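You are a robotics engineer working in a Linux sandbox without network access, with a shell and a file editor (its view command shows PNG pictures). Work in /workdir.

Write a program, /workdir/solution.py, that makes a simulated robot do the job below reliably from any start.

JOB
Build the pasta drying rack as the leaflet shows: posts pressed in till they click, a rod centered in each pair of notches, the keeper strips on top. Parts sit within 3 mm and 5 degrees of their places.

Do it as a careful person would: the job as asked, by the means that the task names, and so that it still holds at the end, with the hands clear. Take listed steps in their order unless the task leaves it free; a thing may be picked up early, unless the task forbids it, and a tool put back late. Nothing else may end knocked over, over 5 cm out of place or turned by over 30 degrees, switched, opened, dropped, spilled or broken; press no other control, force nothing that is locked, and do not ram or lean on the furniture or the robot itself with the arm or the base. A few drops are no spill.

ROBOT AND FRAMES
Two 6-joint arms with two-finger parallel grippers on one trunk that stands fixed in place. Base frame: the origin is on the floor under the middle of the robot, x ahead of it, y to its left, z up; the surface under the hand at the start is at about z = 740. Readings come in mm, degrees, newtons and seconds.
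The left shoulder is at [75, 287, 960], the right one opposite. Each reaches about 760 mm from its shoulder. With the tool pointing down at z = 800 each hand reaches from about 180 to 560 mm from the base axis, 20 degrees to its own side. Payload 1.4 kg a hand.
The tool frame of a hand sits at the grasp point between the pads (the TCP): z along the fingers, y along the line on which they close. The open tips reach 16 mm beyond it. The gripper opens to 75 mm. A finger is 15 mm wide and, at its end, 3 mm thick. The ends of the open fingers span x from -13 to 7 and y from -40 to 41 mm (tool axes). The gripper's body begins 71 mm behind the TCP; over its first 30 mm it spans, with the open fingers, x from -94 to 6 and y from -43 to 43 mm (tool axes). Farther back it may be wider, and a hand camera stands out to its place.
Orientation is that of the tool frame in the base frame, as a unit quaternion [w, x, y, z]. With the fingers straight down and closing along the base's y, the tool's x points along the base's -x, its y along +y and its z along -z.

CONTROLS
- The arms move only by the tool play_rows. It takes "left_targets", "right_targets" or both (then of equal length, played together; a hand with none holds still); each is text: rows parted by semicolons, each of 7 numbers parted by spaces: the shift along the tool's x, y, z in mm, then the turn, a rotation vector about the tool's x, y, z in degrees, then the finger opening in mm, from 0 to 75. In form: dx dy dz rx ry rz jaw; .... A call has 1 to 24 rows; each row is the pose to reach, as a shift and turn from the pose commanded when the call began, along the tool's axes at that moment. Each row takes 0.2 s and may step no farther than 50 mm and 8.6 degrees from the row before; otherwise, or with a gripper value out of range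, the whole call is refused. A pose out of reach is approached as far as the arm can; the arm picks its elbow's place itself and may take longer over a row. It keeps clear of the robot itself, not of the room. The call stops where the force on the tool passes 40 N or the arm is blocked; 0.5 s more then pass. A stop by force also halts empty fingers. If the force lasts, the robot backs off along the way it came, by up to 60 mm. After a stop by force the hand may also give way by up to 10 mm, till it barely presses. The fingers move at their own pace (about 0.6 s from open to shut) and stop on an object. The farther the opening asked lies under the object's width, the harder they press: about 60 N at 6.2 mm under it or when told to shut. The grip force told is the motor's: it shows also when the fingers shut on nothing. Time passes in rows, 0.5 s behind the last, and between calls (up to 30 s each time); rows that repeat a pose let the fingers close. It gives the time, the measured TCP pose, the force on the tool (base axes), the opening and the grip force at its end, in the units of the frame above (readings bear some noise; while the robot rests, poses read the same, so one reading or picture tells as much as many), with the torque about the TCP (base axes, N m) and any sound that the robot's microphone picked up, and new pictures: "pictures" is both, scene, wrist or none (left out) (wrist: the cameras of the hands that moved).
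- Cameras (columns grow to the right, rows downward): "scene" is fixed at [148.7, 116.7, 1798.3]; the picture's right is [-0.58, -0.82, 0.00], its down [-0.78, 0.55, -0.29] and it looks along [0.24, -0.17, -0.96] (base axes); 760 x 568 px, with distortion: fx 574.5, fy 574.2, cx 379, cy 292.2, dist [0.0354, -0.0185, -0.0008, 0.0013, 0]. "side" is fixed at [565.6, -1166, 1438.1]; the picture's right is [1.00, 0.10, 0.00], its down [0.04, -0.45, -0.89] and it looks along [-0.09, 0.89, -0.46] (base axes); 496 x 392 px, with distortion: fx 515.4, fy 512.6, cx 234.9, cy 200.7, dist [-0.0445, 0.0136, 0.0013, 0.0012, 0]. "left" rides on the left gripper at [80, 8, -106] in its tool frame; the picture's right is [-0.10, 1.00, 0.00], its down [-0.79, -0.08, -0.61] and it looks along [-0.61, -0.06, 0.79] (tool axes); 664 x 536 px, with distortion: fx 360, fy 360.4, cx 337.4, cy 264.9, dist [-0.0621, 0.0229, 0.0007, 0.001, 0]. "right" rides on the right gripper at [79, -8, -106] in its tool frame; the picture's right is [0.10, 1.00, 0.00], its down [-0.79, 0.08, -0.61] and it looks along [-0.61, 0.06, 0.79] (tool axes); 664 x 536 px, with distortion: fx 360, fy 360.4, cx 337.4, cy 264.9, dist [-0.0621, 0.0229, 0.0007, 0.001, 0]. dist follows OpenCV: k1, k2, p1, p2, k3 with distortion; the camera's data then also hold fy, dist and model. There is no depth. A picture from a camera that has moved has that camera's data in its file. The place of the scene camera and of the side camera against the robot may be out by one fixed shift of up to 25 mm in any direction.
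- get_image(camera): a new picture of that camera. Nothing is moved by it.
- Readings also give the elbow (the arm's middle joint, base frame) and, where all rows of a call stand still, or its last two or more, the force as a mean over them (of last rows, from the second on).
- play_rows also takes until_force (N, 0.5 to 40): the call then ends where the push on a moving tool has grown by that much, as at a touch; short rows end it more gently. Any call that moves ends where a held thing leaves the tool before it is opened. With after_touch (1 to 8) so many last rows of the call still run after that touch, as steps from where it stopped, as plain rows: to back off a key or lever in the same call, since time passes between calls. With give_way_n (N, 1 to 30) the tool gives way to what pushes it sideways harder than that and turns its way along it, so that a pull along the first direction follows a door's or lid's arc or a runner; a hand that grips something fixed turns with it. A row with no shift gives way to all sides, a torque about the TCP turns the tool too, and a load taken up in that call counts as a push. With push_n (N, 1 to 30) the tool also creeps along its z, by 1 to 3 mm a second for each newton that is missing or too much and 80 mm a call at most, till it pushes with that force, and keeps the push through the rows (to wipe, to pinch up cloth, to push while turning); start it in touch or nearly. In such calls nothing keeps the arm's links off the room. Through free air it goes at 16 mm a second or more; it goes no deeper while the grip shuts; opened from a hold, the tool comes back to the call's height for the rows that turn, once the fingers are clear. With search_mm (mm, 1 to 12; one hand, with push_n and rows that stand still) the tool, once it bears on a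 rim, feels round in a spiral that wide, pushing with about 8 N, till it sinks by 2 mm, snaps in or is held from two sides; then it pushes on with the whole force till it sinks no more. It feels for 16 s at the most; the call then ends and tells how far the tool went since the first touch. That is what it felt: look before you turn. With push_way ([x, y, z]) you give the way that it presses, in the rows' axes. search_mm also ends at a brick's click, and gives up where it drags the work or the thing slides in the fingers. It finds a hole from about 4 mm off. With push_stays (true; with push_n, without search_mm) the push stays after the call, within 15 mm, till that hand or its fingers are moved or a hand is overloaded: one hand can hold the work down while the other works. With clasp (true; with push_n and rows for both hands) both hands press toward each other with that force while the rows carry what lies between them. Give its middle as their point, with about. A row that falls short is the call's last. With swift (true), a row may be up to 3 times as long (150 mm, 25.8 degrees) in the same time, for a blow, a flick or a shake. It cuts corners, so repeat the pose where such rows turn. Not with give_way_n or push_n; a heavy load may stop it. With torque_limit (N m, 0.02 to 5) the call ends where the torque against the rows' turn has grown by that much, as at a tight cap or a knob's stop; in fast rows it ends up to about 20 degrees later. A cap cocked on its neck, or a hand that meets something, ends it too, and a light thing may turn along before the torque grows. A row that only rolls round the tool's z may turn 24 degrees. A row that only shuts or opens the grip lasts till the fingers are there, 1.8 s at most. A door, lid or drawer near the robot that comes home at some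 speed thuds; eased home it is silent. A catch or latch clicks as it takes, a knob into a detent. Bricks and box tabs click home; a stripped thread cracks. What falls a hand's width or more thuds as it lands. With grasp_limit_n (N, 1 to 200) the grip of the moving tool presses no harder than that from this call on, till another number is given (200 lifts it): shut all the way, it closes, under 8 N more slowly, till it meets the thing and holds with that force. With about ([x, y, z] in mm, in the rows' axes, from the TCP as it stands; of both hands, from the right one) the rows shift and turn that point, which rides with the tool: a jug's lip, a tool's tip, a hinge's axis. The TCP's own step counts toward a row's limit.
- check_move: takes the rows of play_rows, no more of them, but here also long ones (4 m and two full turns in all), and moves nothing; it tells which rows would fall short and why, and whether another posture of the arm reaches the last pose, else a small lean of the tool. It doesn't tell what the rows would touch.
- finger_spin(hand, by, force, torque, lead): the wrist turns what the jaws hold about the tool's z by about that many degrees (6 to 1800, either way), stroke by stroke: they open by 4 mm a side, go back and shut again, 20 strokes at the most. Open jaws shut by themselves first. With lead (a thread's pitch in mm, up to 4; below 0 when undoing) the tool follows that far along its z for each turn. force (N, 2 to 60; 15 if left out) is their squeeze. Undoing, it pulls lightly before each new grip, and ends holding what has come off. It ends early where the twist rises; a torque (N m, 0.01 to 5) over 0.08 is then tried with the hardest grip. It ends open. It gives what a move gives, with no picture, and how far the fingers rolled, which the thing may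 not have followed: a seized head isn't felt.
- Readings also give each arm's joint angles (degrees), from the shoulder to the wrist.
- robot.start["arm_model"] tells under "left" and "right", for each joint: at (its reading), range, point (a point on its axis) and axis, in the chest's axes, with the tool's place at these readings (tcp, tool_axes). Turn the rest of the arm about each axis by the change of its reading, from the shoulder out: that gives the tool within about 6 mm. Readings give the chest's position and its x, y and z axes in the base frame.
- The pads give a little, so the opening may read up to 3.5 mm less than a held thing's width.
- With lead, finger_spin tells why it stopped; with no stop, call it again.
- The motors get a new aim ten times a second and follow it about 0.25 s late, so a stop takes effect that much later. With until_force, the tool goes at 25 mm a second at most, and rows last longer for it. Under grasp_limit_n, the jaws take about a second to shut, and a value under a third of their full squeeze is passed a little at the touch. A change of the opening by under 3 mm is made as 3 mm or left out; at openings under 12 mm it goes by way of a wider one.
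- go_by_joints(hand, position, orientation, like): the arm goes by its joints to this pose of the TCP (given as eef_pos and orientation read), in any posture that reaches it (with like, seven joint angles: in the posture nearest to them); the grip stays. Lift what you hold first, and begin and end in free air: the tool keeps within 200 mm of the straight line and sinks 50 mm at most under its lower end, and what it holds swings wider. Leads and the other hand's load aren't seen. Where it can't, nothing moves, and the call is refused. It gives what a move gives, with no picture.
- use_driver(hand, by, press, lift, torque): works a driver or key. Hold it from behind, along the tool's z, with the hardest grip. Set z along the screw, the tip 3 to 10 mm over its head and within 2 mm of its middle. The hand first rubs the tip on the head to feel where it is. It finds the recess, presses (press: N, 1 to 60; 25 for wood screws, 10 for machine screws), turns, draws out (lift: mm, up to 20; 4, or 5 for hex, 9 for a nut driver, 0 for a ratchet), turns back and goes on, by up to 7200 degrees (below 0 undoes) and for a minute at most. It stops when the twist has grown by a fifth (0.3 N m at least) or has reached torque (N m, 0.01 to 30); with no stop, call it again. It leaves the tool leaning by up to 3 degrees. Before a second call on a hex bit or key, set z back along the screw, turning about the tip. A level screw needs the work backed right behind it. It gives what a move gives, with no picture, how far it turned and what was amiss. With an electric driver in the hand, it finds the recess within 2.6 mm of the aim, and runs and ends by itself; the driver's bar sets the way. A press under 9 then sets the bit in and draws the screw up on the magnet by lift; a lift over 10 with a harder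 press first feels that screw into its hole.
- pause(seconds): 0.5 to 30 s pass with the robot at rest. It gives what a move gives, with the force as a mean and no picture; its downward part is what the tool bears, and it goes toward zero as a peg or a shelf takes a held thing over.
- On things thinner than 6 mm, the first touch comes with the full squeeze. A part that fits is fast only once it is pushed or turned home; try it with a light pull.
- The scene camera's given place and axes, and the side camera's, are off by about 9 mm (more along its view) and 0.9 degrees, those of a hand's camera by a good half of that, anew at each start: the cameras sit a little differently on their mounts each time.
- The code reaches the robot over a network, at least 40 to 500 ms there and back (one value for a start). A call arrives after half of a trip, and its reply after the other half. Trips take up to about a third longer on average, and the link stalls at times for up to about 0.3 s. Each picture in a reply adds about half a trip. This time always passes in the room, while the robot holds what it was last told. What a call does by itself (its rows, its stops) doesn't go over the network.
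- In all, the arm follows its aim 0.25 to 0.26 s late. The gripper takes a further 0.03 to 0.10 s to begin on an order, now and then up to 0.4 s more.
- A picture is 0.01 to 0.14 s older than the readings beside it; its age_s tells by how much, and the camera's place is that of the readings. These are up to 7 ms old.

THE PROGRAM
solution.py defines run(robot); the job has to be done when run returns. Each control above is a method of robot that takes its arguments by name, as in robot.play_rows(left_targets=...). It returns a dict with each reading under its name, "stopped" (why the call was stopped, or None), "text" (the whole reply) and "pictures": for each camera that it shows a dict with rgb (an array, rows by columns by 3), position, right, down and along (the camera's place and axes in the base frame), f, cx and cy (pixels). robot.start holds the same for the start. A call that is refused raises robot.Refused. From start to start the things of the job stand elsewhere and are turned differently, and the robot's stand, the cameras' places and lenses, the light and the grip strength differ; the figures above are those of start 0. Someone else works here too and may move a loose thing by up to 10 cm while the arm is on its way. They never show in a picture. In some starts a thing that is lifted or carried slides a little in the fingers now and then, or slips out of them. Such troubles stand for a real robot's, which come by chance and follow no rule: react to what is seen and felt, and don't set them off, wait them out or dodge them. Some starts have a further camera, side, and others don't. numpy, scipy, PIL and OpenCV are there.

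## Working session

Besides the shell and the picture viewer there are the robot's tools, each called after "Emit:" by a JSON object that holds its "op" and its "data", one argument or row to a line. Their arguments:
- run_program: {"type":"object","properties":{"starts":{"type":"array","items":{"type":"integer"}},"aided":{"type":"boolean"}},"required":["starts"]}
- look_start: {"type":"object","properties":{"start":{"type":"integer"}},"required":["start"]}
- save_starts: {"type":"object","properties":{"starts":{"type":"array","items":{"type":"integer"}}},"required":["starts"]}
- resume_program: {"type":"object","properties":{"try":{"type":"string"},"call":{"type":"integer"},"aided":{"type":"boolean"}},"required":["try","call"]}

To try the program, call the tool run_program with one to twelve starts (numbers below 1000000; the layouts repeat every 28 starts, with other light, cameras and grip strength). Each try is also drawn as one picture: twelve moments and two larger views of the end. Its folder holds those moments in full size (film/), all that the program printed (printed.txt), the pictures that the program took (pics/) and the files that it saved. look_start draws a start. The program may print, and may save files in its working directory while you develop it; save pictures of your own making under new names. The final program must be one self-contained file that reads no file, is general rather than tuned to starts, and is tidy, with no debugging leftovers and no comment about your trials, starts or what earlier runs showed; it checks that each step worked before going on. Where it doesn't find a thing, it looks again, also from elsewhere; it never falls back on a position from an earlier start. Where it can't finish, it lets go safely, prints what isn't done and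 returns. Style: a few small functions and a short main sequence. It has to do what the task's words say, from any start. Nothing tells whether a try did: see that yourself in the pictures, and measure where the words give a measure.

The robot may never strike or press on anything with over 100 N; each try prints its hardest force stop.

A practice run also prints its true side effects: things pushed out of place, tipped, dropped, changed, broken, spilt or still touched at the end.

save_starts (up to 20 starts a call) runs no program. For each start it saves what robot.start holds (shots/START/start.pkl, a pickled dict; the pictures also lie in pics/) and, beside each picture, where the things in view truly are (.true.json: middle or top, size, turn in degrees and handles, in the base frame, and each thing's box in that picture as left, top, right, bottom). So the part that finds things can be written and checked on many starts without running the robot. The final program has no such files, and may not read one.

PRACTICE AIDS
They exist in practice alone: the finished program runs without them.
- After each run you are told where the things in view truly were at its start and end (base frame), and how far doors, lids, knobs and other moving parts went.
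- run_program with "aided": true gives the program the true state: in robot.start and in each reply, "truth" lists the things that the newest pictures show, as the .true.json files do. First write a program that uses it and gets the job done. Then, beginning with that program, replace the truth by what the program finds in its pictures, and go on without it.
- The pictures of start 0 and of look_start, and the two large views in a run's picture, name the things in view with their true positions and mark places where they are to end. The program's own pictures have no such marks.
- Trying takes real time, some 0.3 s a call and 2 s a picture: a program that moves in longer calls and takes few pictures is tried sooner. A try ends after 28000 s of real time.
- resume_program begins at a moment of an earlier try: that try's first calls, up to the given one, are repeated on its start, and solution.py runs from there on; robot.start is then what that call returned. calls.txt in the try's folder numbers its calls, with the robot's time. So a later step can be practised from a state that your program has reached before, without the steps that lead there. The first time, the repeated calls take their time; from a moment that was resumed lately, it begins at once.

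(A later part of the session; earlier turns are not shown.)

```bash
cd /workdir; cat > summ.py <<'E'
import json,pickle,glob,numpy as np
for s in range(28):
    d=pickle.load(open(f'shots/{s}/start.pkl','rb'))
    T={}
    for f in glob.glob(f'shots/{s}/pics/*.true.json'):
        for t in json.load(open(f))['things']:
            T[(t['name'],tuple(t['centre']))]=t
    print('==',s,list(d['pictures']),d['left_eef_pos'],d['right_eef_pos'],'scene',d['pictures']['scene']['position'],d['pictures']['scene']['rgb'].shape,d['pictures']['scene']['f'], d['pictures']['left']['f'])
    for n in ['pasta rack base','notched rail','keeper strip','rack post','drying rod']:
        L=[t for k,t in sorted(T.items()) if k[0]==n]
        if n=='drying rod': print('  ',n,len(L),L[0]['size'],[(t['centre'],t['yaw']) for t in (L[0],L[-1])])
        else: print('  ',n,L[0]['size'] if L else None,[(t['centre'],t['yaw']) for t in L])
    print('   other',set(k[0] for k in T)-set(['pasta rack base','notched rail','keeper strip','rack post','drying rod']))
E
python3 summ.py; pip list 2>/dev/null
```

```text
== 0 ['scene', 'right', 'left', 'side'] [253.9, 95.9, 1031.3] [258.3, -468.4, 1029.7] scene [ 148.7  116.7 1798.3] (568, 760, 3) 574.5 360.0
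   pasta rack base [360.0, 170.0, 27.0] [([441.0, -9.0, 753.0], 85.0)]
   notched rail [360.0, 22.0, 22.0] [([219.0, 4.0, 751.0], -89.0), ([291.0, -6.0, 751.0], -92.0)]
   keeper strip [360.0, 22.0, 12.0] [([420.0, -237.0, 746.0], 0.0), ([526.0, -304.0, 746.0], 2.0)]
   rack post [22.0, 22.0, 248.0] [([308.0, -410.0, 872.0], -96.0), ([378.0, -417.0, 872.0], -96.0)]
   drying rod 9 [220.0, 12.0, 12.0] [([288.0, 343.0, 758.0], -93.0), ([568.0, 327.0, 758.0], -93.0)]
   other set()
== 1 ['scene', 'right', 'left', 'side'] [306.7, 141.8, 1003.8] [265.5, -61.5, 1004.6] scene [ 203.2  -39.6 1831.4] (568, 760, 3) 618.3 360.0
   pasta rack base [360.0, 170.0, 27.0] [([443.0, 60.0, 753.0], -89.0)]
   notched rail [360.0, 22.0, 22.0] [([241.0, 37.0, 751.0], -90.0), ([315.0, 38.0, 751.0], -89.0)]
   keeper strip [360.0, 22.0, 12.0] [([399.0, -185.0, 746.0], -2.0), ([477.0, -275.0, 746.0], -7.0)]
   rack post [22.0, 22.0, 248.0] [([266.0, -367.0, 872.0], -95.0), ([336.0, -373.0, 872.0], -95.0)]
   drying rod 9 [220.0, 12.0, 12.0] [([233.0, 422.0, 758.0], -85.0), ([512.0, 448.0, 758.0], -85.0)]
   other set()
== 2 ['scene', 'right', 'left', 'side'] [277.4, 188.2, 1025.8] [268.9, -37.9, 1004.6] scene [ 214.2   19.4 1831.3] (568, 760, 3) 563.6 360.0
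   pasta rack base [360.0, 170.0, 27.0] [([516.0, 125.0, 753.0], -83.0)]
   notched rail [360.0, 22.0, 22.0] [([312.0, 130.0, 751.0], -92.0), ([366.0, 84.0, 751.0], 88.0)]
   keeper strip [360.0, 22.0, 12.0] [([466.0, -129.0, 746.0], 1.0), ([470.0, -177.0, 746.0], -1.0)]
   rack post [22.0, 22.0, 248.0] [([352.0, -261.0, 872.0], -108.0), ([419.0, -282.0, 872.0], -108.0)]
   drying rod 9 [220.0, 12.0, 12.0] [([306.0, 511.0, 758.0], -98.0), ([583.0, 470.0, 758.0], -98.0)]
   other set()
== 3 ['scene', 'right', 'left', 'side'] [307.5, 131.4, 1004.8] [260.1, -90.0, 1003.8] scene [ 216.1  309.6 1793. ] (568, 760, 3) 507.6 360.0
   pasta rack base [360.0, 170.0, 27.0] [([543.0, 66.0, 753.0], -84.0)]
   notched rail [360.0, 22.0, 22.0] [([342.0, 84.0, 751.0], -92.0), ([399.0, 37.0, 751.0], -90.0)]
   keeper strip [360.0, 22.0, 12.0] [([503.0, -180.0, 746.0], 1.0), ([566.0, -272.0, 746.0], -3.0)]
   rack post [22.0, 22.0, 248.0] [([482.0, -352.0, 872.0], -100.0), ([551.0, -364.0, 872.0], -100.0)]
   drying rod 9 [220.0, 12.0, 12.0] [([340.0, 423.0, 758.0], -92.0), ([620.0, 415.0, 758.0], -92.0)]
   other set()
== 4 ['scene', 'right', 'left', 'side'] [237.2, 496.7, 1003.2] [271.8, -47.7, 1003.8] scene [ 234.8  -16.6 1813.9] (568, 760, 3) 564.9 360.0
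   pasta rack base [360.0, 170.0, 27.0] [([483.0, 80.0, 753.0], -86.0)]
   notched rail [360.0, 22.0, 22.0] [([277.0, 62.0, 751.0], -92.0), ([342.0, 61.0, 751.0], -93.0)]
   keeper strip [360.0, 22.0, 12.0] [([438.0, -262.0, 746.0], -2.0), ([548.0, -179.0, 746.0], 0.0)]
   rack post [22.0, 22.0, 248.0] [([330.0, -338.0, 872.0], -95.0), ([400.0, -345.0, 872.0], -95.0)]
   drying rod 9 [220.0, 12.0, 12.0] [([324.0, 402.0, 758.0], -77.0), ([597.0, 467.0, 758.0], -77.0)]
   other set()
== 5 ['scene', 'right', 'left', 'side'] [264.9, 76.7, 1003.5] [255.8, -470.9, 1025.6] scene [ 194.1  132.2 1880.3] (568, 760, 3) 556.6 360.0
   pasta rack base [360.0, 170.0, 27.0] [([463.0, -3.0, 753.0], -85.0)]
   notched rail [360.0, 22.0, 22.0] [([222.0, 45.0, 751.0], -91.0), ([291.0, 1.0, 751.0], -88.0)]
   keeper strip [360.0, 22.0, 12.0] [([400.0, -227.0, 746.0], -1.0), ([403.0, -474.0, 746.0], -156.0)]
   rack post [22.0, 22.0, 248.0] [([290.0, -315.0, 872.0], -92.0), ([360.0, -318.0, 872.0], -92.0)]
   drying rod 9 [220.0, 12.0, 12.0] [([251.0, 361.0, 758.0], -96.0), ([529.0, 330.0, 758.0], -96.0)]
   other set()
== 6 ['scene', 'right', 'left', 'side'] [233.2, 499.5, 1001.9] [266.0, -57.7, 1003.8] scene [ 165.1   -8.8 1822.4] (568, 760, 3) 570.4 360.0
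   pasta rack base [360.0, 170.0, 27.0] [([433.0, 82.0, 753.0], -93.0)]
   notched rail [360.0, 22.0, 22.0] [([231.0, 82.0, 751.0], -94.0), ([289.0, 107.0, 751.0], -92.0)]
   keeper strip [360.0, 22.0, 12.0] [([385.0, -150.0, 746.0], 2.0), ([476.0, -201.0, 746.0], 2.0)]
   rack post [22.0, 22.0, 248.0] [([341.0, -339.0, 872.0], -98.0), ([410.0, -349.0, 872.0], -98.0)]
   drying rod 9 [220.0, 12.0, 12.0] [([291.0, 416.0, 758.0], -82.0), ([568.0, 456.0, 758.0], -82.0)]
   other set()
== 7 ['scene', 'right', 'left', 'side'] [215.4, 502.2, 1003.7] [271.0, -48.3, 1004.0] scene [ 207.7 -129.4 1788.4] (568, 760, 3) 582.7 360.0
   pasta rack base [360.0, 170.0, 27.0] [([506.0, 119.0, 753.0], 107.0)]
   notched rail [360.0, 22.0, 22.0] [([289.0, 130.0, 751.0], -90.0), ([338.0, 90.0, 751.0], -88.0)]
   keeper strip [360.0, 22.0, 12.0] [([463.0, -185.0, 746.0], -4.0), ([463.0, -125.0, 746.0], 0.0)]
   rack post [22.0, 22.0, 248.0] [([387.0, -291.0, 872.0], -99.0), ([456.0, -302.0, 872.0], -99.0)]
   drying rod 9 [220.0, 12.0, 12.0] [([289.0, 479.0, 758.0], -93.0), ([568.0, 463.0, 758.0], -93.0)]
   other set()
== 8 ['scene', 'right', 'left', 'side'] [290.6, 162.3, 1003.7] [260.4, -88.5, 1003.7] scene [ 208.2  140.6 1819.3] (568, 760, 3) 589.0 360.0
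   pasta rack base [360.0, 170.0, 27.0] [([457.0, 60.0, 753.0], 80.0)]
   notched rail [360.0, 22.0, 22.0] [([236.0, 57.0, 751.0], -88.0), ([295.0, 53.0, 751.0], -88.0)]
   keeper strip [360.0, 22.0, 12.0] [([405.0, -237.0, 746.0], -1.0), ([424.0, -184.0, 746.0], 3.0)]
   rack post [22.0, 22.0, 248.0] [([365.0, -313.0, 872.0], -110.0), ([431.0, -337.0, 872.0], -110.0)]
   drying rod 9 [220.0, 12.0, 12.0] [([244.0, 370.0, 758.0], -84.0), ([522.0, 399.0, 758.0], -84.0)]
   other set()
== 9 ['scene', 'right', 'left', 'side'] [221.1, 509.9, 1002.3] [267.2, -51.7, 1004.6] scene [ 154.4 -165.5 1767.2] (568, 760, 3) 611.1 360.0
   pasta rack base [360.0, 170.0, 27.0] [([434.0, 105.0, 753.0], -99.0)]
   notched rail [360.0, 22.0, 22.0] [([233.0, 159.0, 751.0], -96.0), ([292.0, 150.0, 751.0], -90.0)]
   keeper strip [360.0, 22.0, 12.0] [([408.0, -170.0, 746.0], 0.0), ([432.0, -132.0, 746.0], 0.0)]
   rack post [22.0, 22.0, 248.0] [([424.0, -332.0, 872.0], -71.0), ([490.0, -308.0, 872.0], -71.0)]
   drying rod 9 [220.0, 12.0, 12.0] [([287.0, 475.0, 758.0], -96.0), ([565.0, 444.0, 758.0], -96.0)]
   other set()
== 10 ['scene', 'right', 'left', 'side'] [188.1, 525.1, 1002.0] [379.8, -407.5, 884.2] scene [ 555.7  135.  1885.4] (568, 760, 3) 674.3 360.0
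   pasta rack base [360.0, 170.0, 27.0] [([454.0, 179.0, 753.0], -85.0)]
   notched rail [360.0, 22.0, 22.0] [([263.0, 214.0, 751.0], -91.0), ([315.0, 186.0, 751.0], -93.0)]
   keeper strip [360.0, 22.0, 12.0] [([415.0, -140.0, 746.0], -3.0), ([415.0, -71.0, 746.0], -7.0)]
   rack post [22.0, 22.0, 248.0] [([325.0, -265.0, 872.0], -86.0), ([395.0, -260.0, 872.0], -86.0)]
   drying rod 9 [220.0, 12.0, 12.0] [([234.0, 527.0, 758.0], -89.0), ([514.0, 532.0, 758.0], -89.0)]
   other set()
== 11 ['scene', 'right', 'left', 'side'] [223.6, 502.6, 1003.4] [270.7, -37.8, 1004.1] scene [ 225.2   96.3 1830.8] (568, 760, 3) 656.9 360.0
   pasta rack base [360.0, 170.0, 27.0] [([504.0, 105.0, 753.0], -91.0)]
   notched rail [360.0, 22.0, 22.0] [([291.0, 205.0, 751.0], -85.0), ([371.0, 99.0, 751.0], -93.0)]
   keeper strip [360.0, 22.0, 12.0] [([470.0, -114.0, 746.0], 0.0), ([483.0, -199.0, 746.0], 175.0)]
   rack post [22.0, 22.0, 248.0] [([344.0, -302.0, 872.0], -86.0), ([414.0, -297.0, 872.0], -86.0)]
   drying rod 9 [220.0, 12.0, 12.0] [([411.0, 477.0, 758.0], -90.0), ([691.0, 477.0, 758.0], -90.0)]
   other set()
== 12 ['scene', 'right', 'left', 'side'] [257.9, 85.9, 1004.0] [311.0, -127.2, 1003.9] scene [ 652.   -46.6 1808. ] (568, 760, 3) 605.2 360.0
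   pasta rack base [360.0, 170.0, 27.0] [([471.0, -25.0, 753.0], -87.0)]
   notched rail [360.0, 22.0, 22.0] [([278.0, -60.0, 751.0], -92.0), ([334.0, -65.0, 751.0], -91.0)]
   keeper strip [360.0, 22.0, 12.0] [([455.0, -347.0, 746.0], 0.0), ([565.0, -274.0, 746.0], 1.0)]
   rack post [22.0, 22.0, 248.0] [([361.0, -417.0, 872.0], -104.0), ([429.0, -433.0, 872.0], -104.0)]
   drying rod 9 [220.0, 12.0, 12.0] [([300.0, 276.0, 758.0], -81.0), ([576.0, 322.0, 758.0], -81.0)]
   other set()
== 13 ['scene', 'right', 'left', 'side'] [191.3, 524.5, 1003.5] [380.4, -409.4, 884.9] scene [  30.6  -81.9 1831. ] (568, 760, 3) 742.7 360.0
   pasta rack base [360.0, 170.0, 27.0] [([376.0, 157.0, 753.0], -93.0)]
   notched rail [360.0, 22.0, 22.0] [([173.0, 183.0, 751.0], 89.0), ([246.0, 160.0, 751.0], -90.0)]
   keeper strip [360.0, 22.0, 12.0] [([406.0, -77.0, 746.0], -4.0), ([415.0, -134.0, 746.0], 2.0)]
   rack post [22.0, 22.0, 248.0] [([325.0, -257.0, 872.0], -83.0), ([394.0, -249.0, 872.0], -83.0)]
   drying rod 9 [220.0, 12.0, 12.0] [([225.0, 531.0, 758.0], -101.0), ([500.0, 477.0, 758.0], -101.0)]
   other set()
== 14 ['scene', 'right', 'left', 'side'] [260.3, 207.7, 1033.6] [309.2, -384.2, 999.7] scene [ 147.6   57.9 1898.1] (568, 760, 3) 597.2 360.0
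   pasta rack base [360.0, 170.0, 27.0] [([463.0, 167.0, 753.0], -83.0)]
   notched rail [360.0, 22.0, 22.0] [([240.0, 186.0, 751.0], -87.0), ([299.0, 149.0, 751.0], -92.0)]
   keeper strip [360.0, 22.0, 12.0] [([219.0, -193.0, 746.0], -87.0), ([436.0, -79.0, 746.0], 7.0)]
   rack post [22.0, 22.0, 248.0] [([361.0, -225.0, 872.0], -77.0), ([429.0, -209.0, 872.0], -77.0)]
   drying rod 9 [220.0, 12.0, 12.0] [([288.0, 494.0, 758.0], -88.0), ([568.0, 506.0, 758.0], -88.0)]
   other set()
== 15 ['scene', 'right', 'left', 'side'] [314.7, 119.7, 1006.1] [305.0, -143.0, 1004.2] scene [ 610.1  192.3 1783.6] (568, 760, 3) 549.7 360.0
   pasta rack base [360.0, 170.0, 27.0] [([449.0, 25.0, 753.0], -97.0)]
   notched rail [360.0, 22.0, 22.0] [([227.0, 29.0, 751.0], -93.0), ([289.0, 6.0, 751.0], -87.0)]
   keeper strip [360.0, 22.0, 12.0] [([388.0, -206.0, 746.0], 1.0), ([404.0, -259.0, 746.0], 1.0)]
   rack post [22.0, 22.0, 248.0] [([375.0, -387.0, 872.0], -87.0), ([445.0, -383.0, 872.0], -87.0)]
   drying rod 9 [220.0, 12.0, 12.0] [([281.0, 369.0, 758.0], -93.0), ([560.0, 354.0, 758.0], -93.0)]
   other set()
== 16 ['scene', 'right', 'left', 'side'] [297.7, 344.8, 1003.5] [274.3, -6.0, 1002.6] scene [ 443.5  236.3 1852.8] (568, 760, 3) 492.3 360.0
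   pasta rack base [360.0, 170.0, 27.0] [([418.0, 155.0, 753.0], -101.0)]
   notched rail [360.0, 22.0, 22.0] [([206.0, 218.0, 751.0], -89.0), ([265.0, 143.0, 751.0], -92.0)]
   keeper strip [360.0, 22.0, 12.0] [([371.0, -76.0, 746.0], -3.0), ([389.0, -144.0, 746.0], -2.0)]
   rack post [22.0, 22.0, 248.0] [([269.0, -250.0, 872.0], -82.0), ([339.0, -239.0, 872.0], -81.0)]
   drying rod 9 [220.0, 12.0, 12.0] [([298.0, 467.0, 758.0], -64.0), ([551.0, 588.0, 758.0], -64.0)]
   other set()
== 17 ['scene', 'right', 'left', 'side'] [251.3, 113.9, 1029.6] [267.7, -454.0, 1001.2] scene [ 585.5   43.7 1828.2] (568, 760, 3) 657.7 360.0
   pasta rack base [360.0, 170.0, 27.0] [([367.0, 14.0, 753.0], -92.0)]
   notched rail [360.0, 22.0, 22.0] [([177.0, 22.0, 751.0], -86.0), ([242.0, -16.0, 751.0], -88.0)]
   keeper strip [360.0, 22.0, 12.0] [([387.0, -289.0, 746.0], -1.0), ([439.0, -237.0, 746.0], 1.0)]
   rack post [22.0, 22.0, 248.0] [([283.0, -374.0, 872.0], -86.0), ([353.0, -370.0, 872.0], -86.0)]
   drying rod 9 [220.0, 12.0, 12.0] [([206.0, 376.0, 758.0], -97.0), ([484.0, 340.0, 758.0], -97.0)]
   other set()
== 18 ['scene', 'right', 'left', 'side'] [305.9, 139.2, 1004.3] [263.0, -467.6, 1001.4] scene [ 251.1  271.3 1804.5] (568, 760, 3) 485.0 360.0
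   pasta rack base [360.0, 170.0, 27.0] [([616.0, -8.0, 753.0], -91.0)]
   notched rail [360.0, 22.0, 22.0] [([331.0, -25.0, 751.0], -94.0), ([407.0, -3.0, 751.0], -92.0)]
   keeper strip [360.0, 22.0, 12.0] [([480.0, -56.0, 746.0], 85.0), ([497.0, -282.0, 746.0], -6.0)]
   rack post [22.0, 22.0, 248.0] [([349.0, -387.0, 872.0], -102.0), ([417.0, -401.0, 872.0], -102.0)]
   drying rod 9 [220.0, 12.0, 12.0] [([351.0, 385.0, 758.0], -107.0), ([619.0, 302.0, 758.0], -107.0)]
   other set()
== 19 ['scene', 'right', 'left', 'side'] [271.0, 449.4, 999.9] [251.9, -479.0, 1002.4] scene [ 391.2   74.1 1852.8] (568, 760, 3) 422.5 360.0
   pasta rack base [360.0, 170.0, 27.0] [([526.0, -47.0, 753.0], -95.0)]
   notched rail [360.0, 22.0, 22.0] [([266.0, 56.0, 751.0], -89.0), ([323.0, -66.0, 751.0], -94.0)]
   keeper strip [360.0, 22.0, 12.0] [([462.0, -285.0, 746.0], -1.0), ([497.0, -330.0, 746.0], 2.0)]
   rack post [22.0, 22.0, 248.0] [([373.0, -466.0, 872.0], -85.0), ([443.0, -459.0, 872.0], -85.0)]
   drying rod 9 [220.0, 12.0, 12.0] [([325.0, 360.0, 758.0], -97.0), ([603.0, 327.0, 758.0], -97.0)]
   other set()
== 20 ['scene', 'right', 'left', 'side'] [309.5, 124.0, 1004.6] [260.2, -90.8, 1003.0] scene [ 186.6  -48.9 1815.9] (568, 760, 3) 627.7 360.0
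   pasta rack base [360.0, 170.0, 27.0] [([467.0, 36.0, 753.0], -91.0)]
   notched rail [360.0, 22.0, 22.0] [([253.0, -29.0, 751.0], -82.0), ([321.0, 66.0, 751.0], -89.0)]
   keeper strip [360.0, 22.0, 12.0] [([441.0, -280.0, 746.0], 0.0), ([563.0, -227.0, 746.0], 178.0)]
   rack post [22.0, 22.0, 248.0] [([302.0, -415.0, 872.0], -75.0), ([369.0, -396.0, 872.0], -75.0)]
   drying rod 9 [220.0, 12.0, 12.0] [([334.0, 413.0, 758.0], -98.0), ([611.0, 373.0, 758.0], -98.0)]
   other set()
== 21 ['scene', 'right', 'left', 'side'] [269.9, 449.1, 1000.9] [254.1, -474.4, 1007.3] scene [ 290.1  141.3 1861.3] (568, 760, 3) 495.9 360.0
   pasta rack base [360.0, 170.0, 27.0] [([525.0, -24.0, 753.0], -90.0)]
   notched rail [360.0, 22.0, 22.0] [([292.0, -56.0, 751.0], -92.0), ([361.0, -67.0, 751.0], -97.0)]
   keeper strip [360.0, 22.0, 12.0] [([477.0, -280.0, 746.0], 1.0), ([519.0, -330.0, 746.0], 2.0)]
   rack post [22.0, 22.0, 248.0] [([311.0, -416.0, 872.0], -119.0), ([372.0, -451.0, 872.0], -119.0)]
   drying rod 9 [220.0, 12.0, 12.0] [([344.0, 276.0, 758.0], -65.0), ([599.0, 392.0, 758.0], -65.0)]
   other set()
== 22 ['scene', 'right', 'left', 'side'] [209.3, 511.6, 1001.9] [267.7, -47.2, 1004.4] scene [ 186.4  -89.  1789.4] (568, 760, 3) 627.0 360.0
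   pasta rack base [360.0, 170.0, 27.0] [([479.0, 139.0, 753.0], -90.0)]
   notched rail [360.0, 22.0, 22.0] [([291.0, 100.0, 751.0], -97.0), ([356.0, 108.0, 751.0], -89.0)]
   keeper strip [360.0, 22.0, 12.0] [([449.0, -183.0, 746.0], 4.0), ([483.0, -124.0, 746.0], -3.0)]
   rack post [22.0, 22.0, 248.0] [([448.0, -260.0, 872.0], -96.0), ([517.0, -267.0, 872.0], -96.0)]
   drying rod 9 [220.0, 12.0, 12.0] [([282.0, 482.0, 758.0], -88.0), ([562.0, 490.0, 758.0], -88.0)]
   other set()
== 23 ['scene', 'right', 'left', 'side'] [217.8, 511.0, 1003.8] [295.0, -406.1, 1000.5] scene [  25.2   21.9 1448.3] (568, 760, 3) 315.7 360.0
   pasta rack base [360.0, 170.0, 27.0] [([461.0, 134.0, 753.0], 90.0)]
   notched rail [360.0, 22.0, 22.0] [([235.0, 163.0, 751.0], -92.0), ([297.0, 167.0, 751.0], -90.0)]
   keeper strip [360.0, 22.0, 12.0] [([426.0, -74.0, 746.0], 0.0), ([597.0, -283.0, 746.0], -4.0)]
   rack post [22.0, 22.0, 248.0] [([400.0, -203.0, 872.0], -80.0), ([469.0, -190.0, 872.0], -80.0)]
   drying rod 9 [220.0, 12.0, 12.0] [([248.0, 479.0, 758.0], -92.0), ([528.0, 470.0, 758.0], -92.0)]
   other set()
== 24 ['scene', 'right', 'left', 'side'] [203.3, 520.9, 1002.5] [306.6, -297.9, 883.7] scene [  93.9   51.8 1788.2] (568, 760, 3) 644.3 360.0
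   pasta rack base [360.0, 170.0, 27.0] [([463.0, 156.0, 753.0], -81.0)]
   notched rail [360.0, 22.0, 22.0] [([236.0, 180.0, 751.0], -88.0), ([293.0, 164.0, 751.0], -88.0)]
   keeper strip [360.0, 22.0, 12.0] [([401.0, -114.0, 746.0], -1.0), ([439.0, -71.0, 746.0], 0.0)]
   rack post [22.0, 22.0, 248.0] [([386.0, -223.0, 872.0], -108.0), ([453.0, -244.0, 872.0], -108.0)]
   drying rod 9 [220.0, 12.0, 12.0] [([305.0, 484.0, 758.0], -90.0), ([585.0, 483.0, 758.0], -90.0)]
   other set()
== 25 ['scene', 'right', 'left', 'side'] [209.7, 519.7, 1002.5] [272.8, -10.7, 1005.3] scene [ 155.4    9.8 1865.2] (568, 760, 3) 607.1 360.0
   pasta rack base [360.0, 170.0, 27.0] [([462.0, 159.0, 753.0], -83.0)]
   notched rail [360.0, 22.0, 22.0] [([227.0, 267.0, 751.0], -90.0), ([281.0, 216.0, 751.0], -91.0)]
   keeper strip [360.0, 22.0, 12.0] [([422.0, -332.0, 746.0], 171.0), ([440.0, -81.0, 746.0], 0.0)]
   rack post [22.0, 22.0, 248.0] [([433.0, -223.0, 872.0], -83.0), ([502.0, -214.0, 872.0], -83.0)]
   drying rod 9 [220.0, 12.0, 12.0] [([321.0, 538.0, 758.0], -93.0), ([600.0, 522.0, 758.0], -93.0)]
   other set()
== 26 ['scene', 'right', 'left', 'side'] [285.6, 172.5, 1003.2] [275.4, -443.1, 1021.9] scene [ 173.    14.3 1904.6] (568, 760, 3) 595.6 360.0
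   pasta rack base [360.0, 170.0, 27.0] [([498.0, 52.0, 753.0], -86.0)]
   notched rail [360.0, 22.0, 22.0] [([286.0, 60.0, 751.0], -93.0), ([350.0, 94.0, 751.0], -87.0)]
   keeper strip [360.0, 22.0, 12.0] [([499.0, -178.0, 746.0], -5.0), ([573.0, -410.0, 746.0], 3.0)]
   rack post [22.0, 22.0, 248.0] [([299.0, -269.0, 872.0], -105.0), ([367.0, -287.0, 872.0], -105.0)]
   drying rod 9 [220.0, 12.0, 12.0] [([309.0, 481.0, 758.0], -105.0), ([579.0, 408.0, 758.0], -105.0)]
   other set()
== 27 ['scene', 'right', 'left', 'side'] [306.5, 129.3, 1004.2] [268.0, -457.6, 1001.9] scene [ 160.4   57.4 1803.9] (568, 760, 3) 597.7 360.0
   pasta rack base [360.0, 170.0, 27.0] [([481.0, 24.0, 753.0], -92.0)]
   notched rail [360.0, 22.0, 22.0] [([302.0, 28.0, 751.0], -91.0), ([350.0, 53.0, 751.0], -91.0)]
   keeper strip [360.0, 22.0, 12.0] [([457.0, -281.0, 746.0], 3.0), ([495.0, -232.0, 746.0], 0.0)]
   rack post [22.0, 22.0, 248.0] [([428.0, -443.0, 872.0], -69.0), ([493.0, -417.0, 872.0], -69.0)]
   drying rod 9 [220.0, 12.0, 12.0] [([312.0, 360.0, 758.0], -91.0), ([592.0, 355.0, 758.0], -91.0)]
   other set()
```

```bash
cd /workdir; python3 -c "
import cv2,numpy as np
ims=[cv2.imread(f'shots/{s}/pics/000_scene.png') for s in range(28)]
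print(set(i.shape for i in ims))
for k in range(0,28,6):
    L=[cv2.resize(i,(660,494)) for i in ims[k:k+6]]
    while len(L)<6: L.append(L[0]*0)
    cv2.imwrite(f'pics/m{k}.png',np.vstack([np.hstack(L[:3]),np.hstack(L[3:])]))
im=ims[0][0:280,90:380]
cv2.imwrite('pics/leaf.png',cv2.resize(im,None,fx=4,fy=4,interpolation=cv2.INTER_CUBIC))
"
```

```text
{(568, 760, 3)}
```

View /workdir/pics/leaf.png

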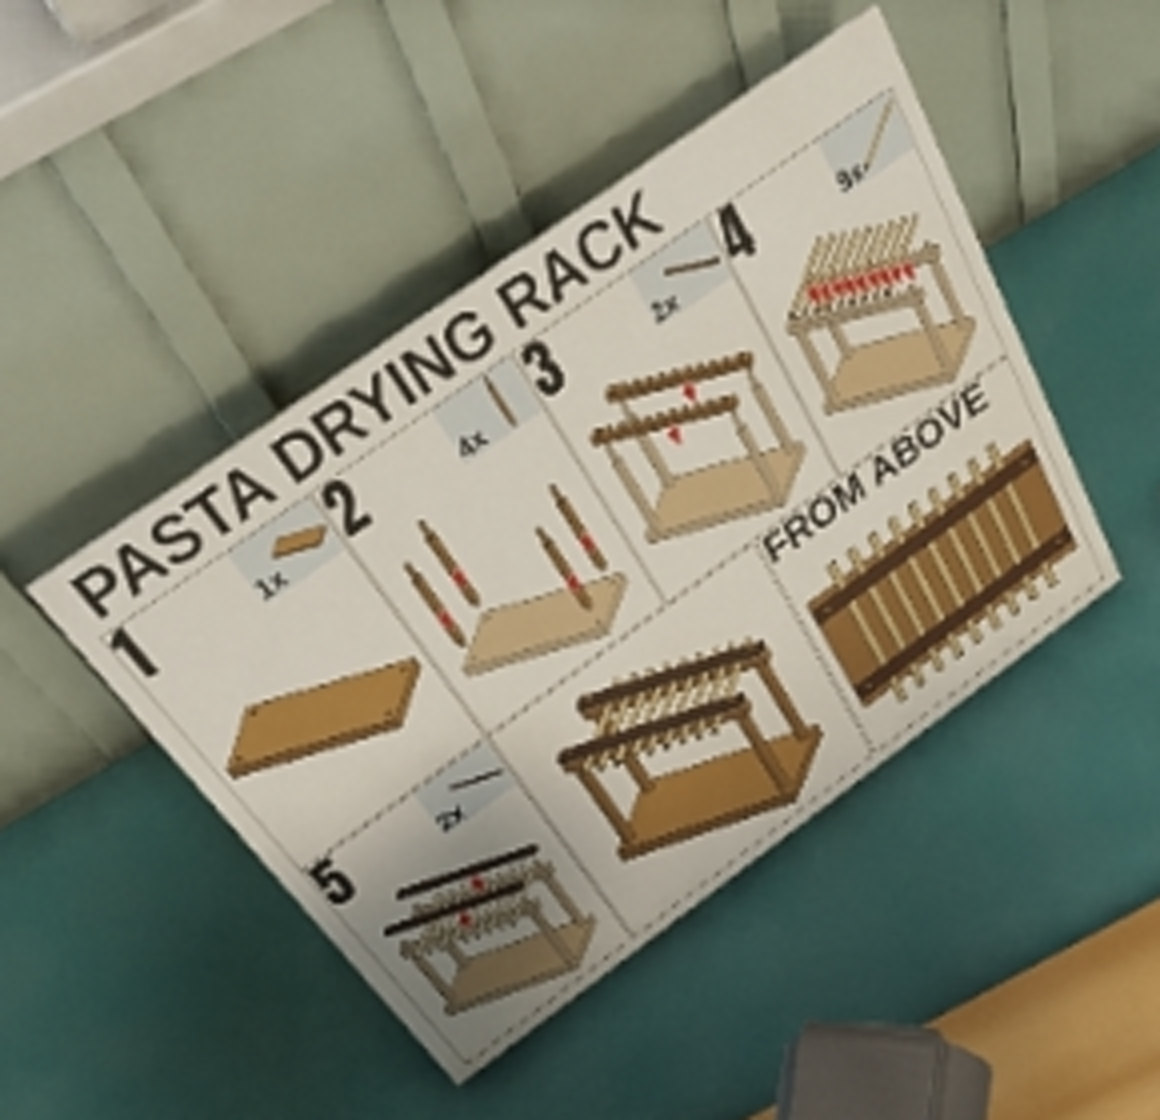

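View /workdir/pics/m0.png

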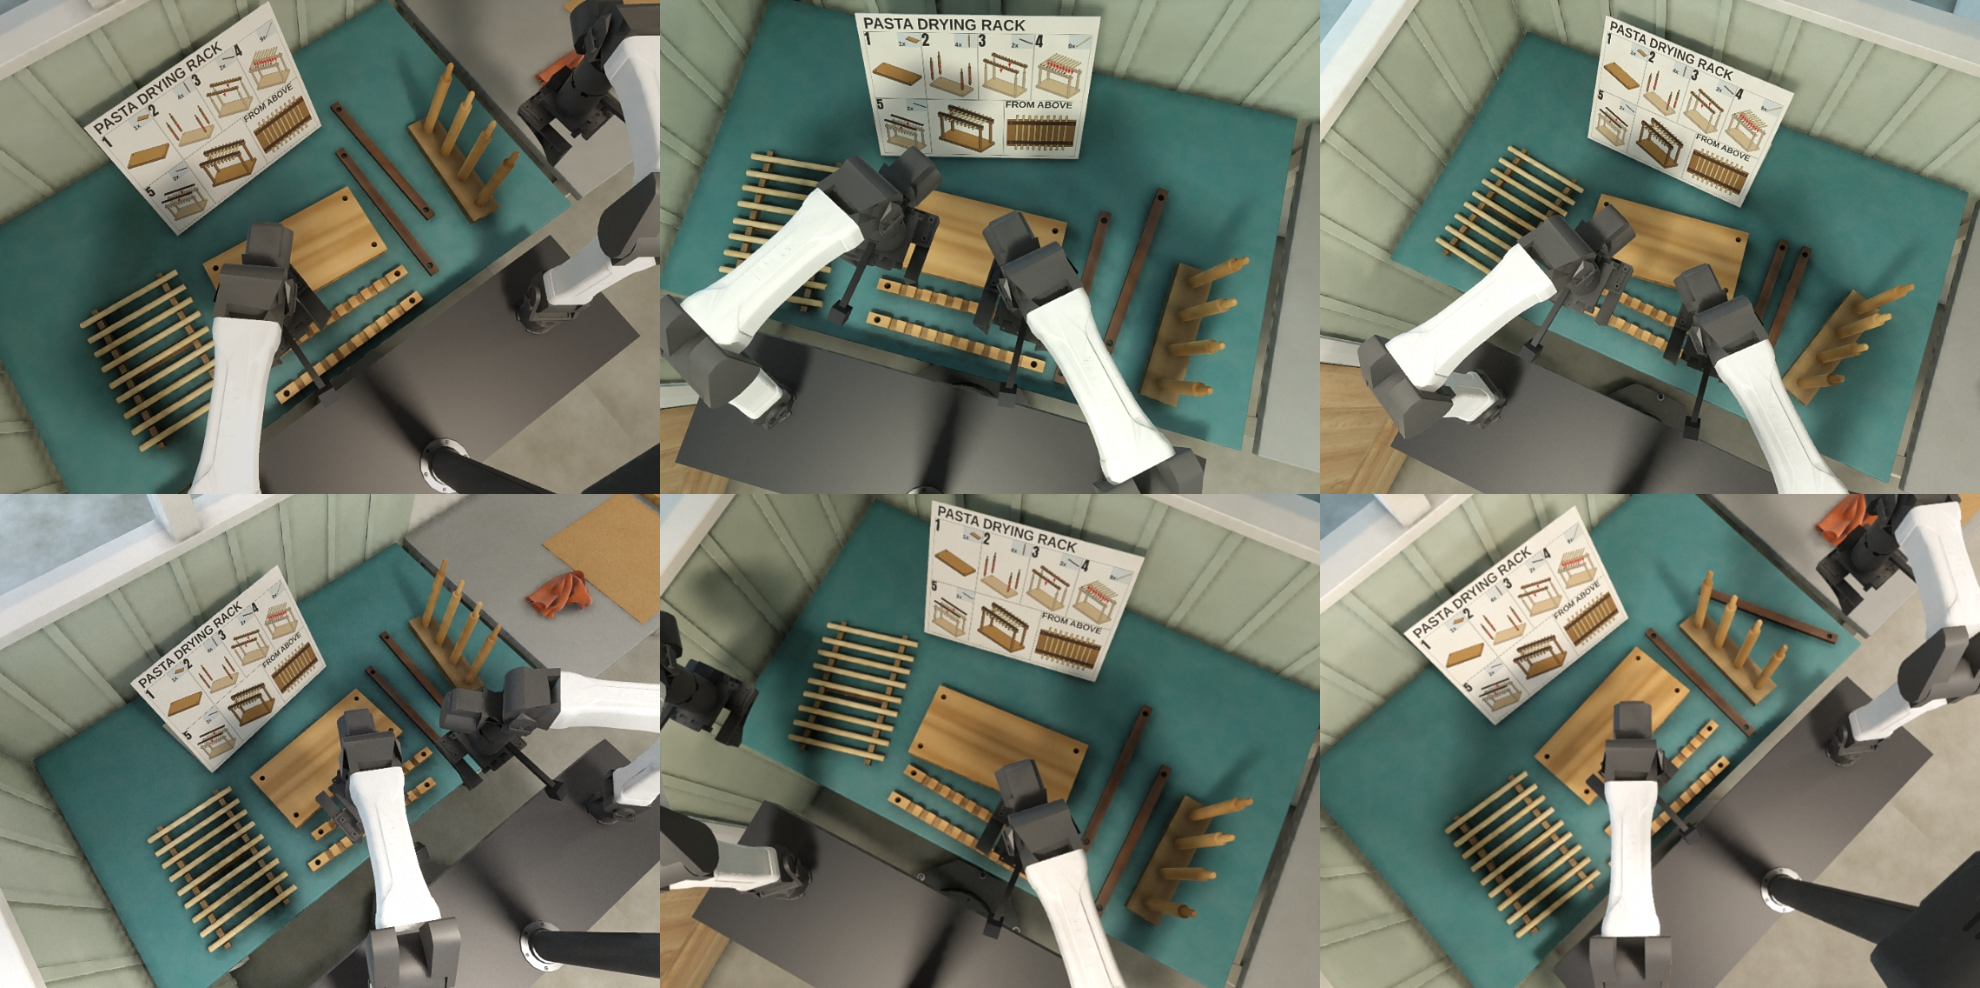

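View /workdir/pics/m6.png

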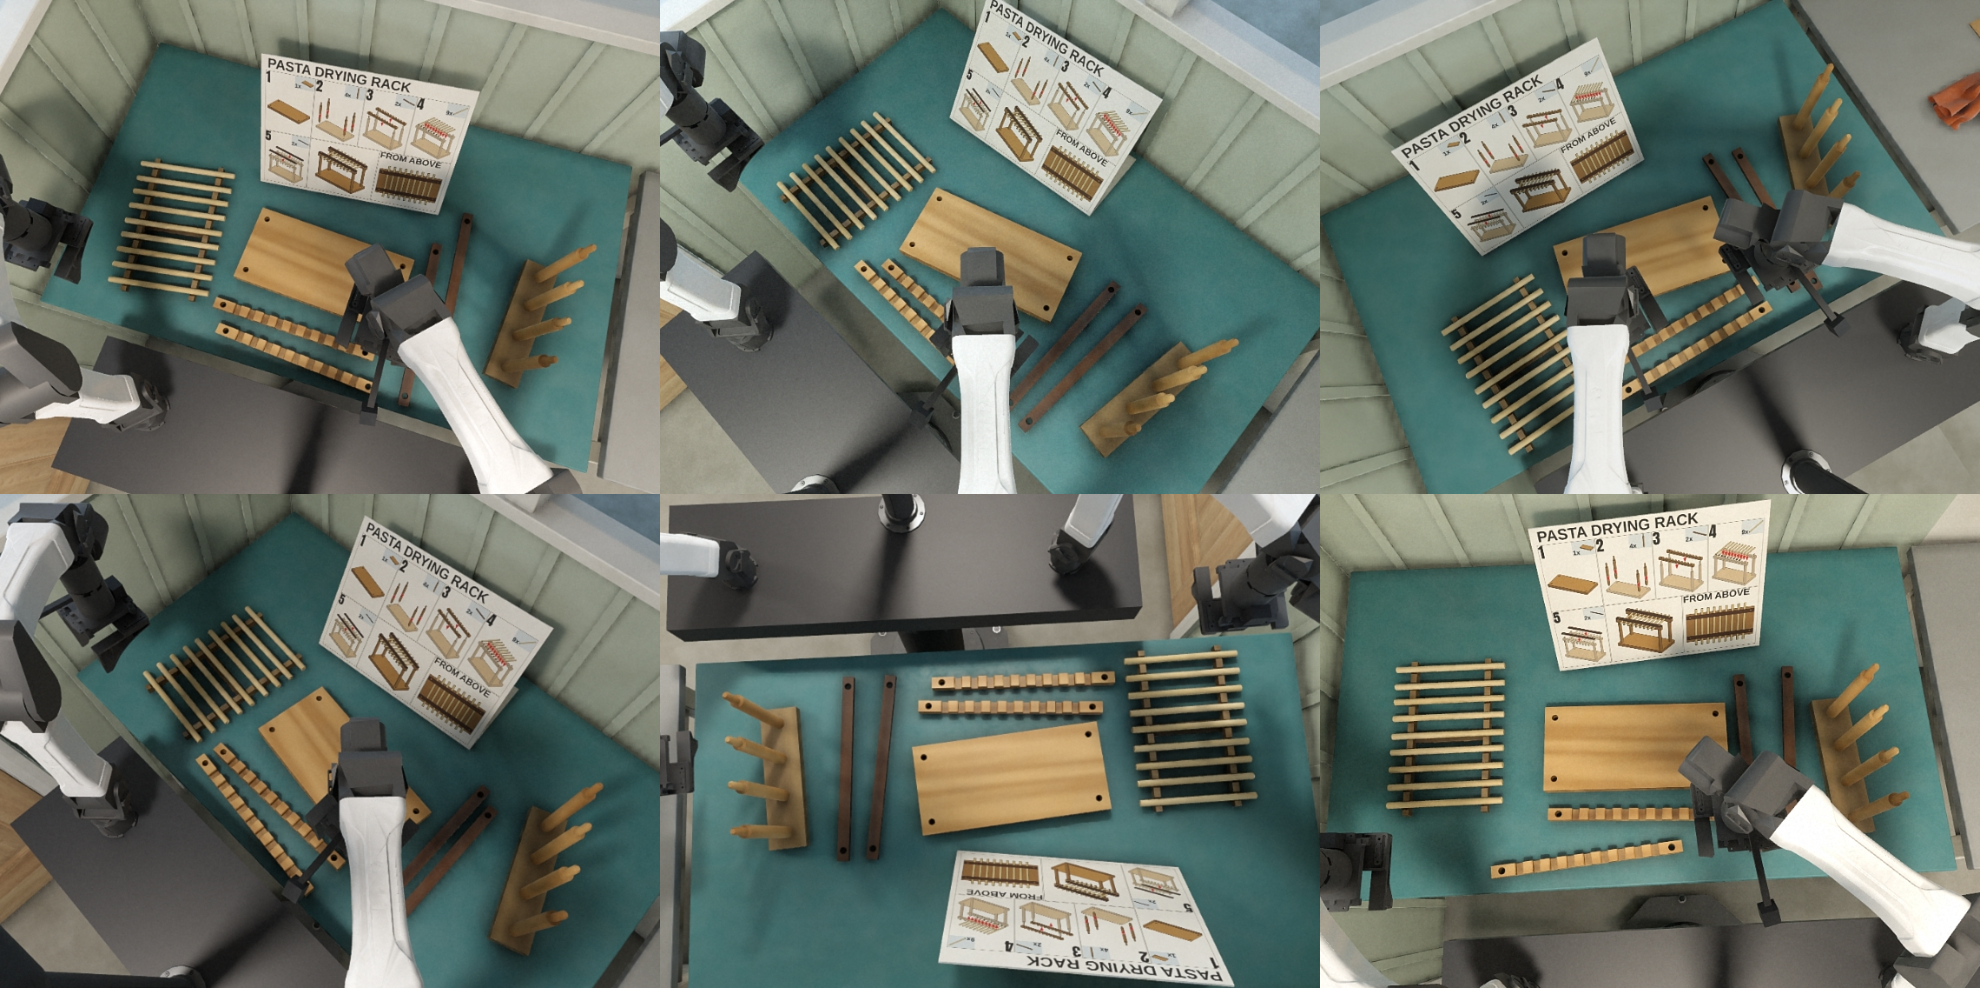

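```bash
cd /workdir; python3 -c "
import numpy,scipy,cv2,PIL;print(numpy.__version__,scipy.__version__,cv2.__version__,PIL.__version__)
import pkgutil;print([m.name for m in pkgutil.iter_modules() if 'site-packages' in str(getattr(m.module_finder,'path',''))])"; which gcc g++ cc
```

```text
2.3.5 1.16.1 4.12.0 12.3.0
['OpenGL', 'PIL', 'absl', 'etils', 'fsspec', 'glfw', 'importlib_resources', 'mujoco', 'numpy', 'scipy', 'typing_extensions', 'zipp']which: no gcc in (/usr/local/sbin:/usr/local/bin:/usr/sbin:/usr/bin:/sbin:/bin)
which: no g++ in (/usr/local/sbin:/usr/local/bin:/usr/sbin:/usr/bin:/sbin:/bin)
which: no cc in (/usr/local/sbin:/usr/local/bin:/usr/sbin:/usr/bin:/sbin:/bin)
```

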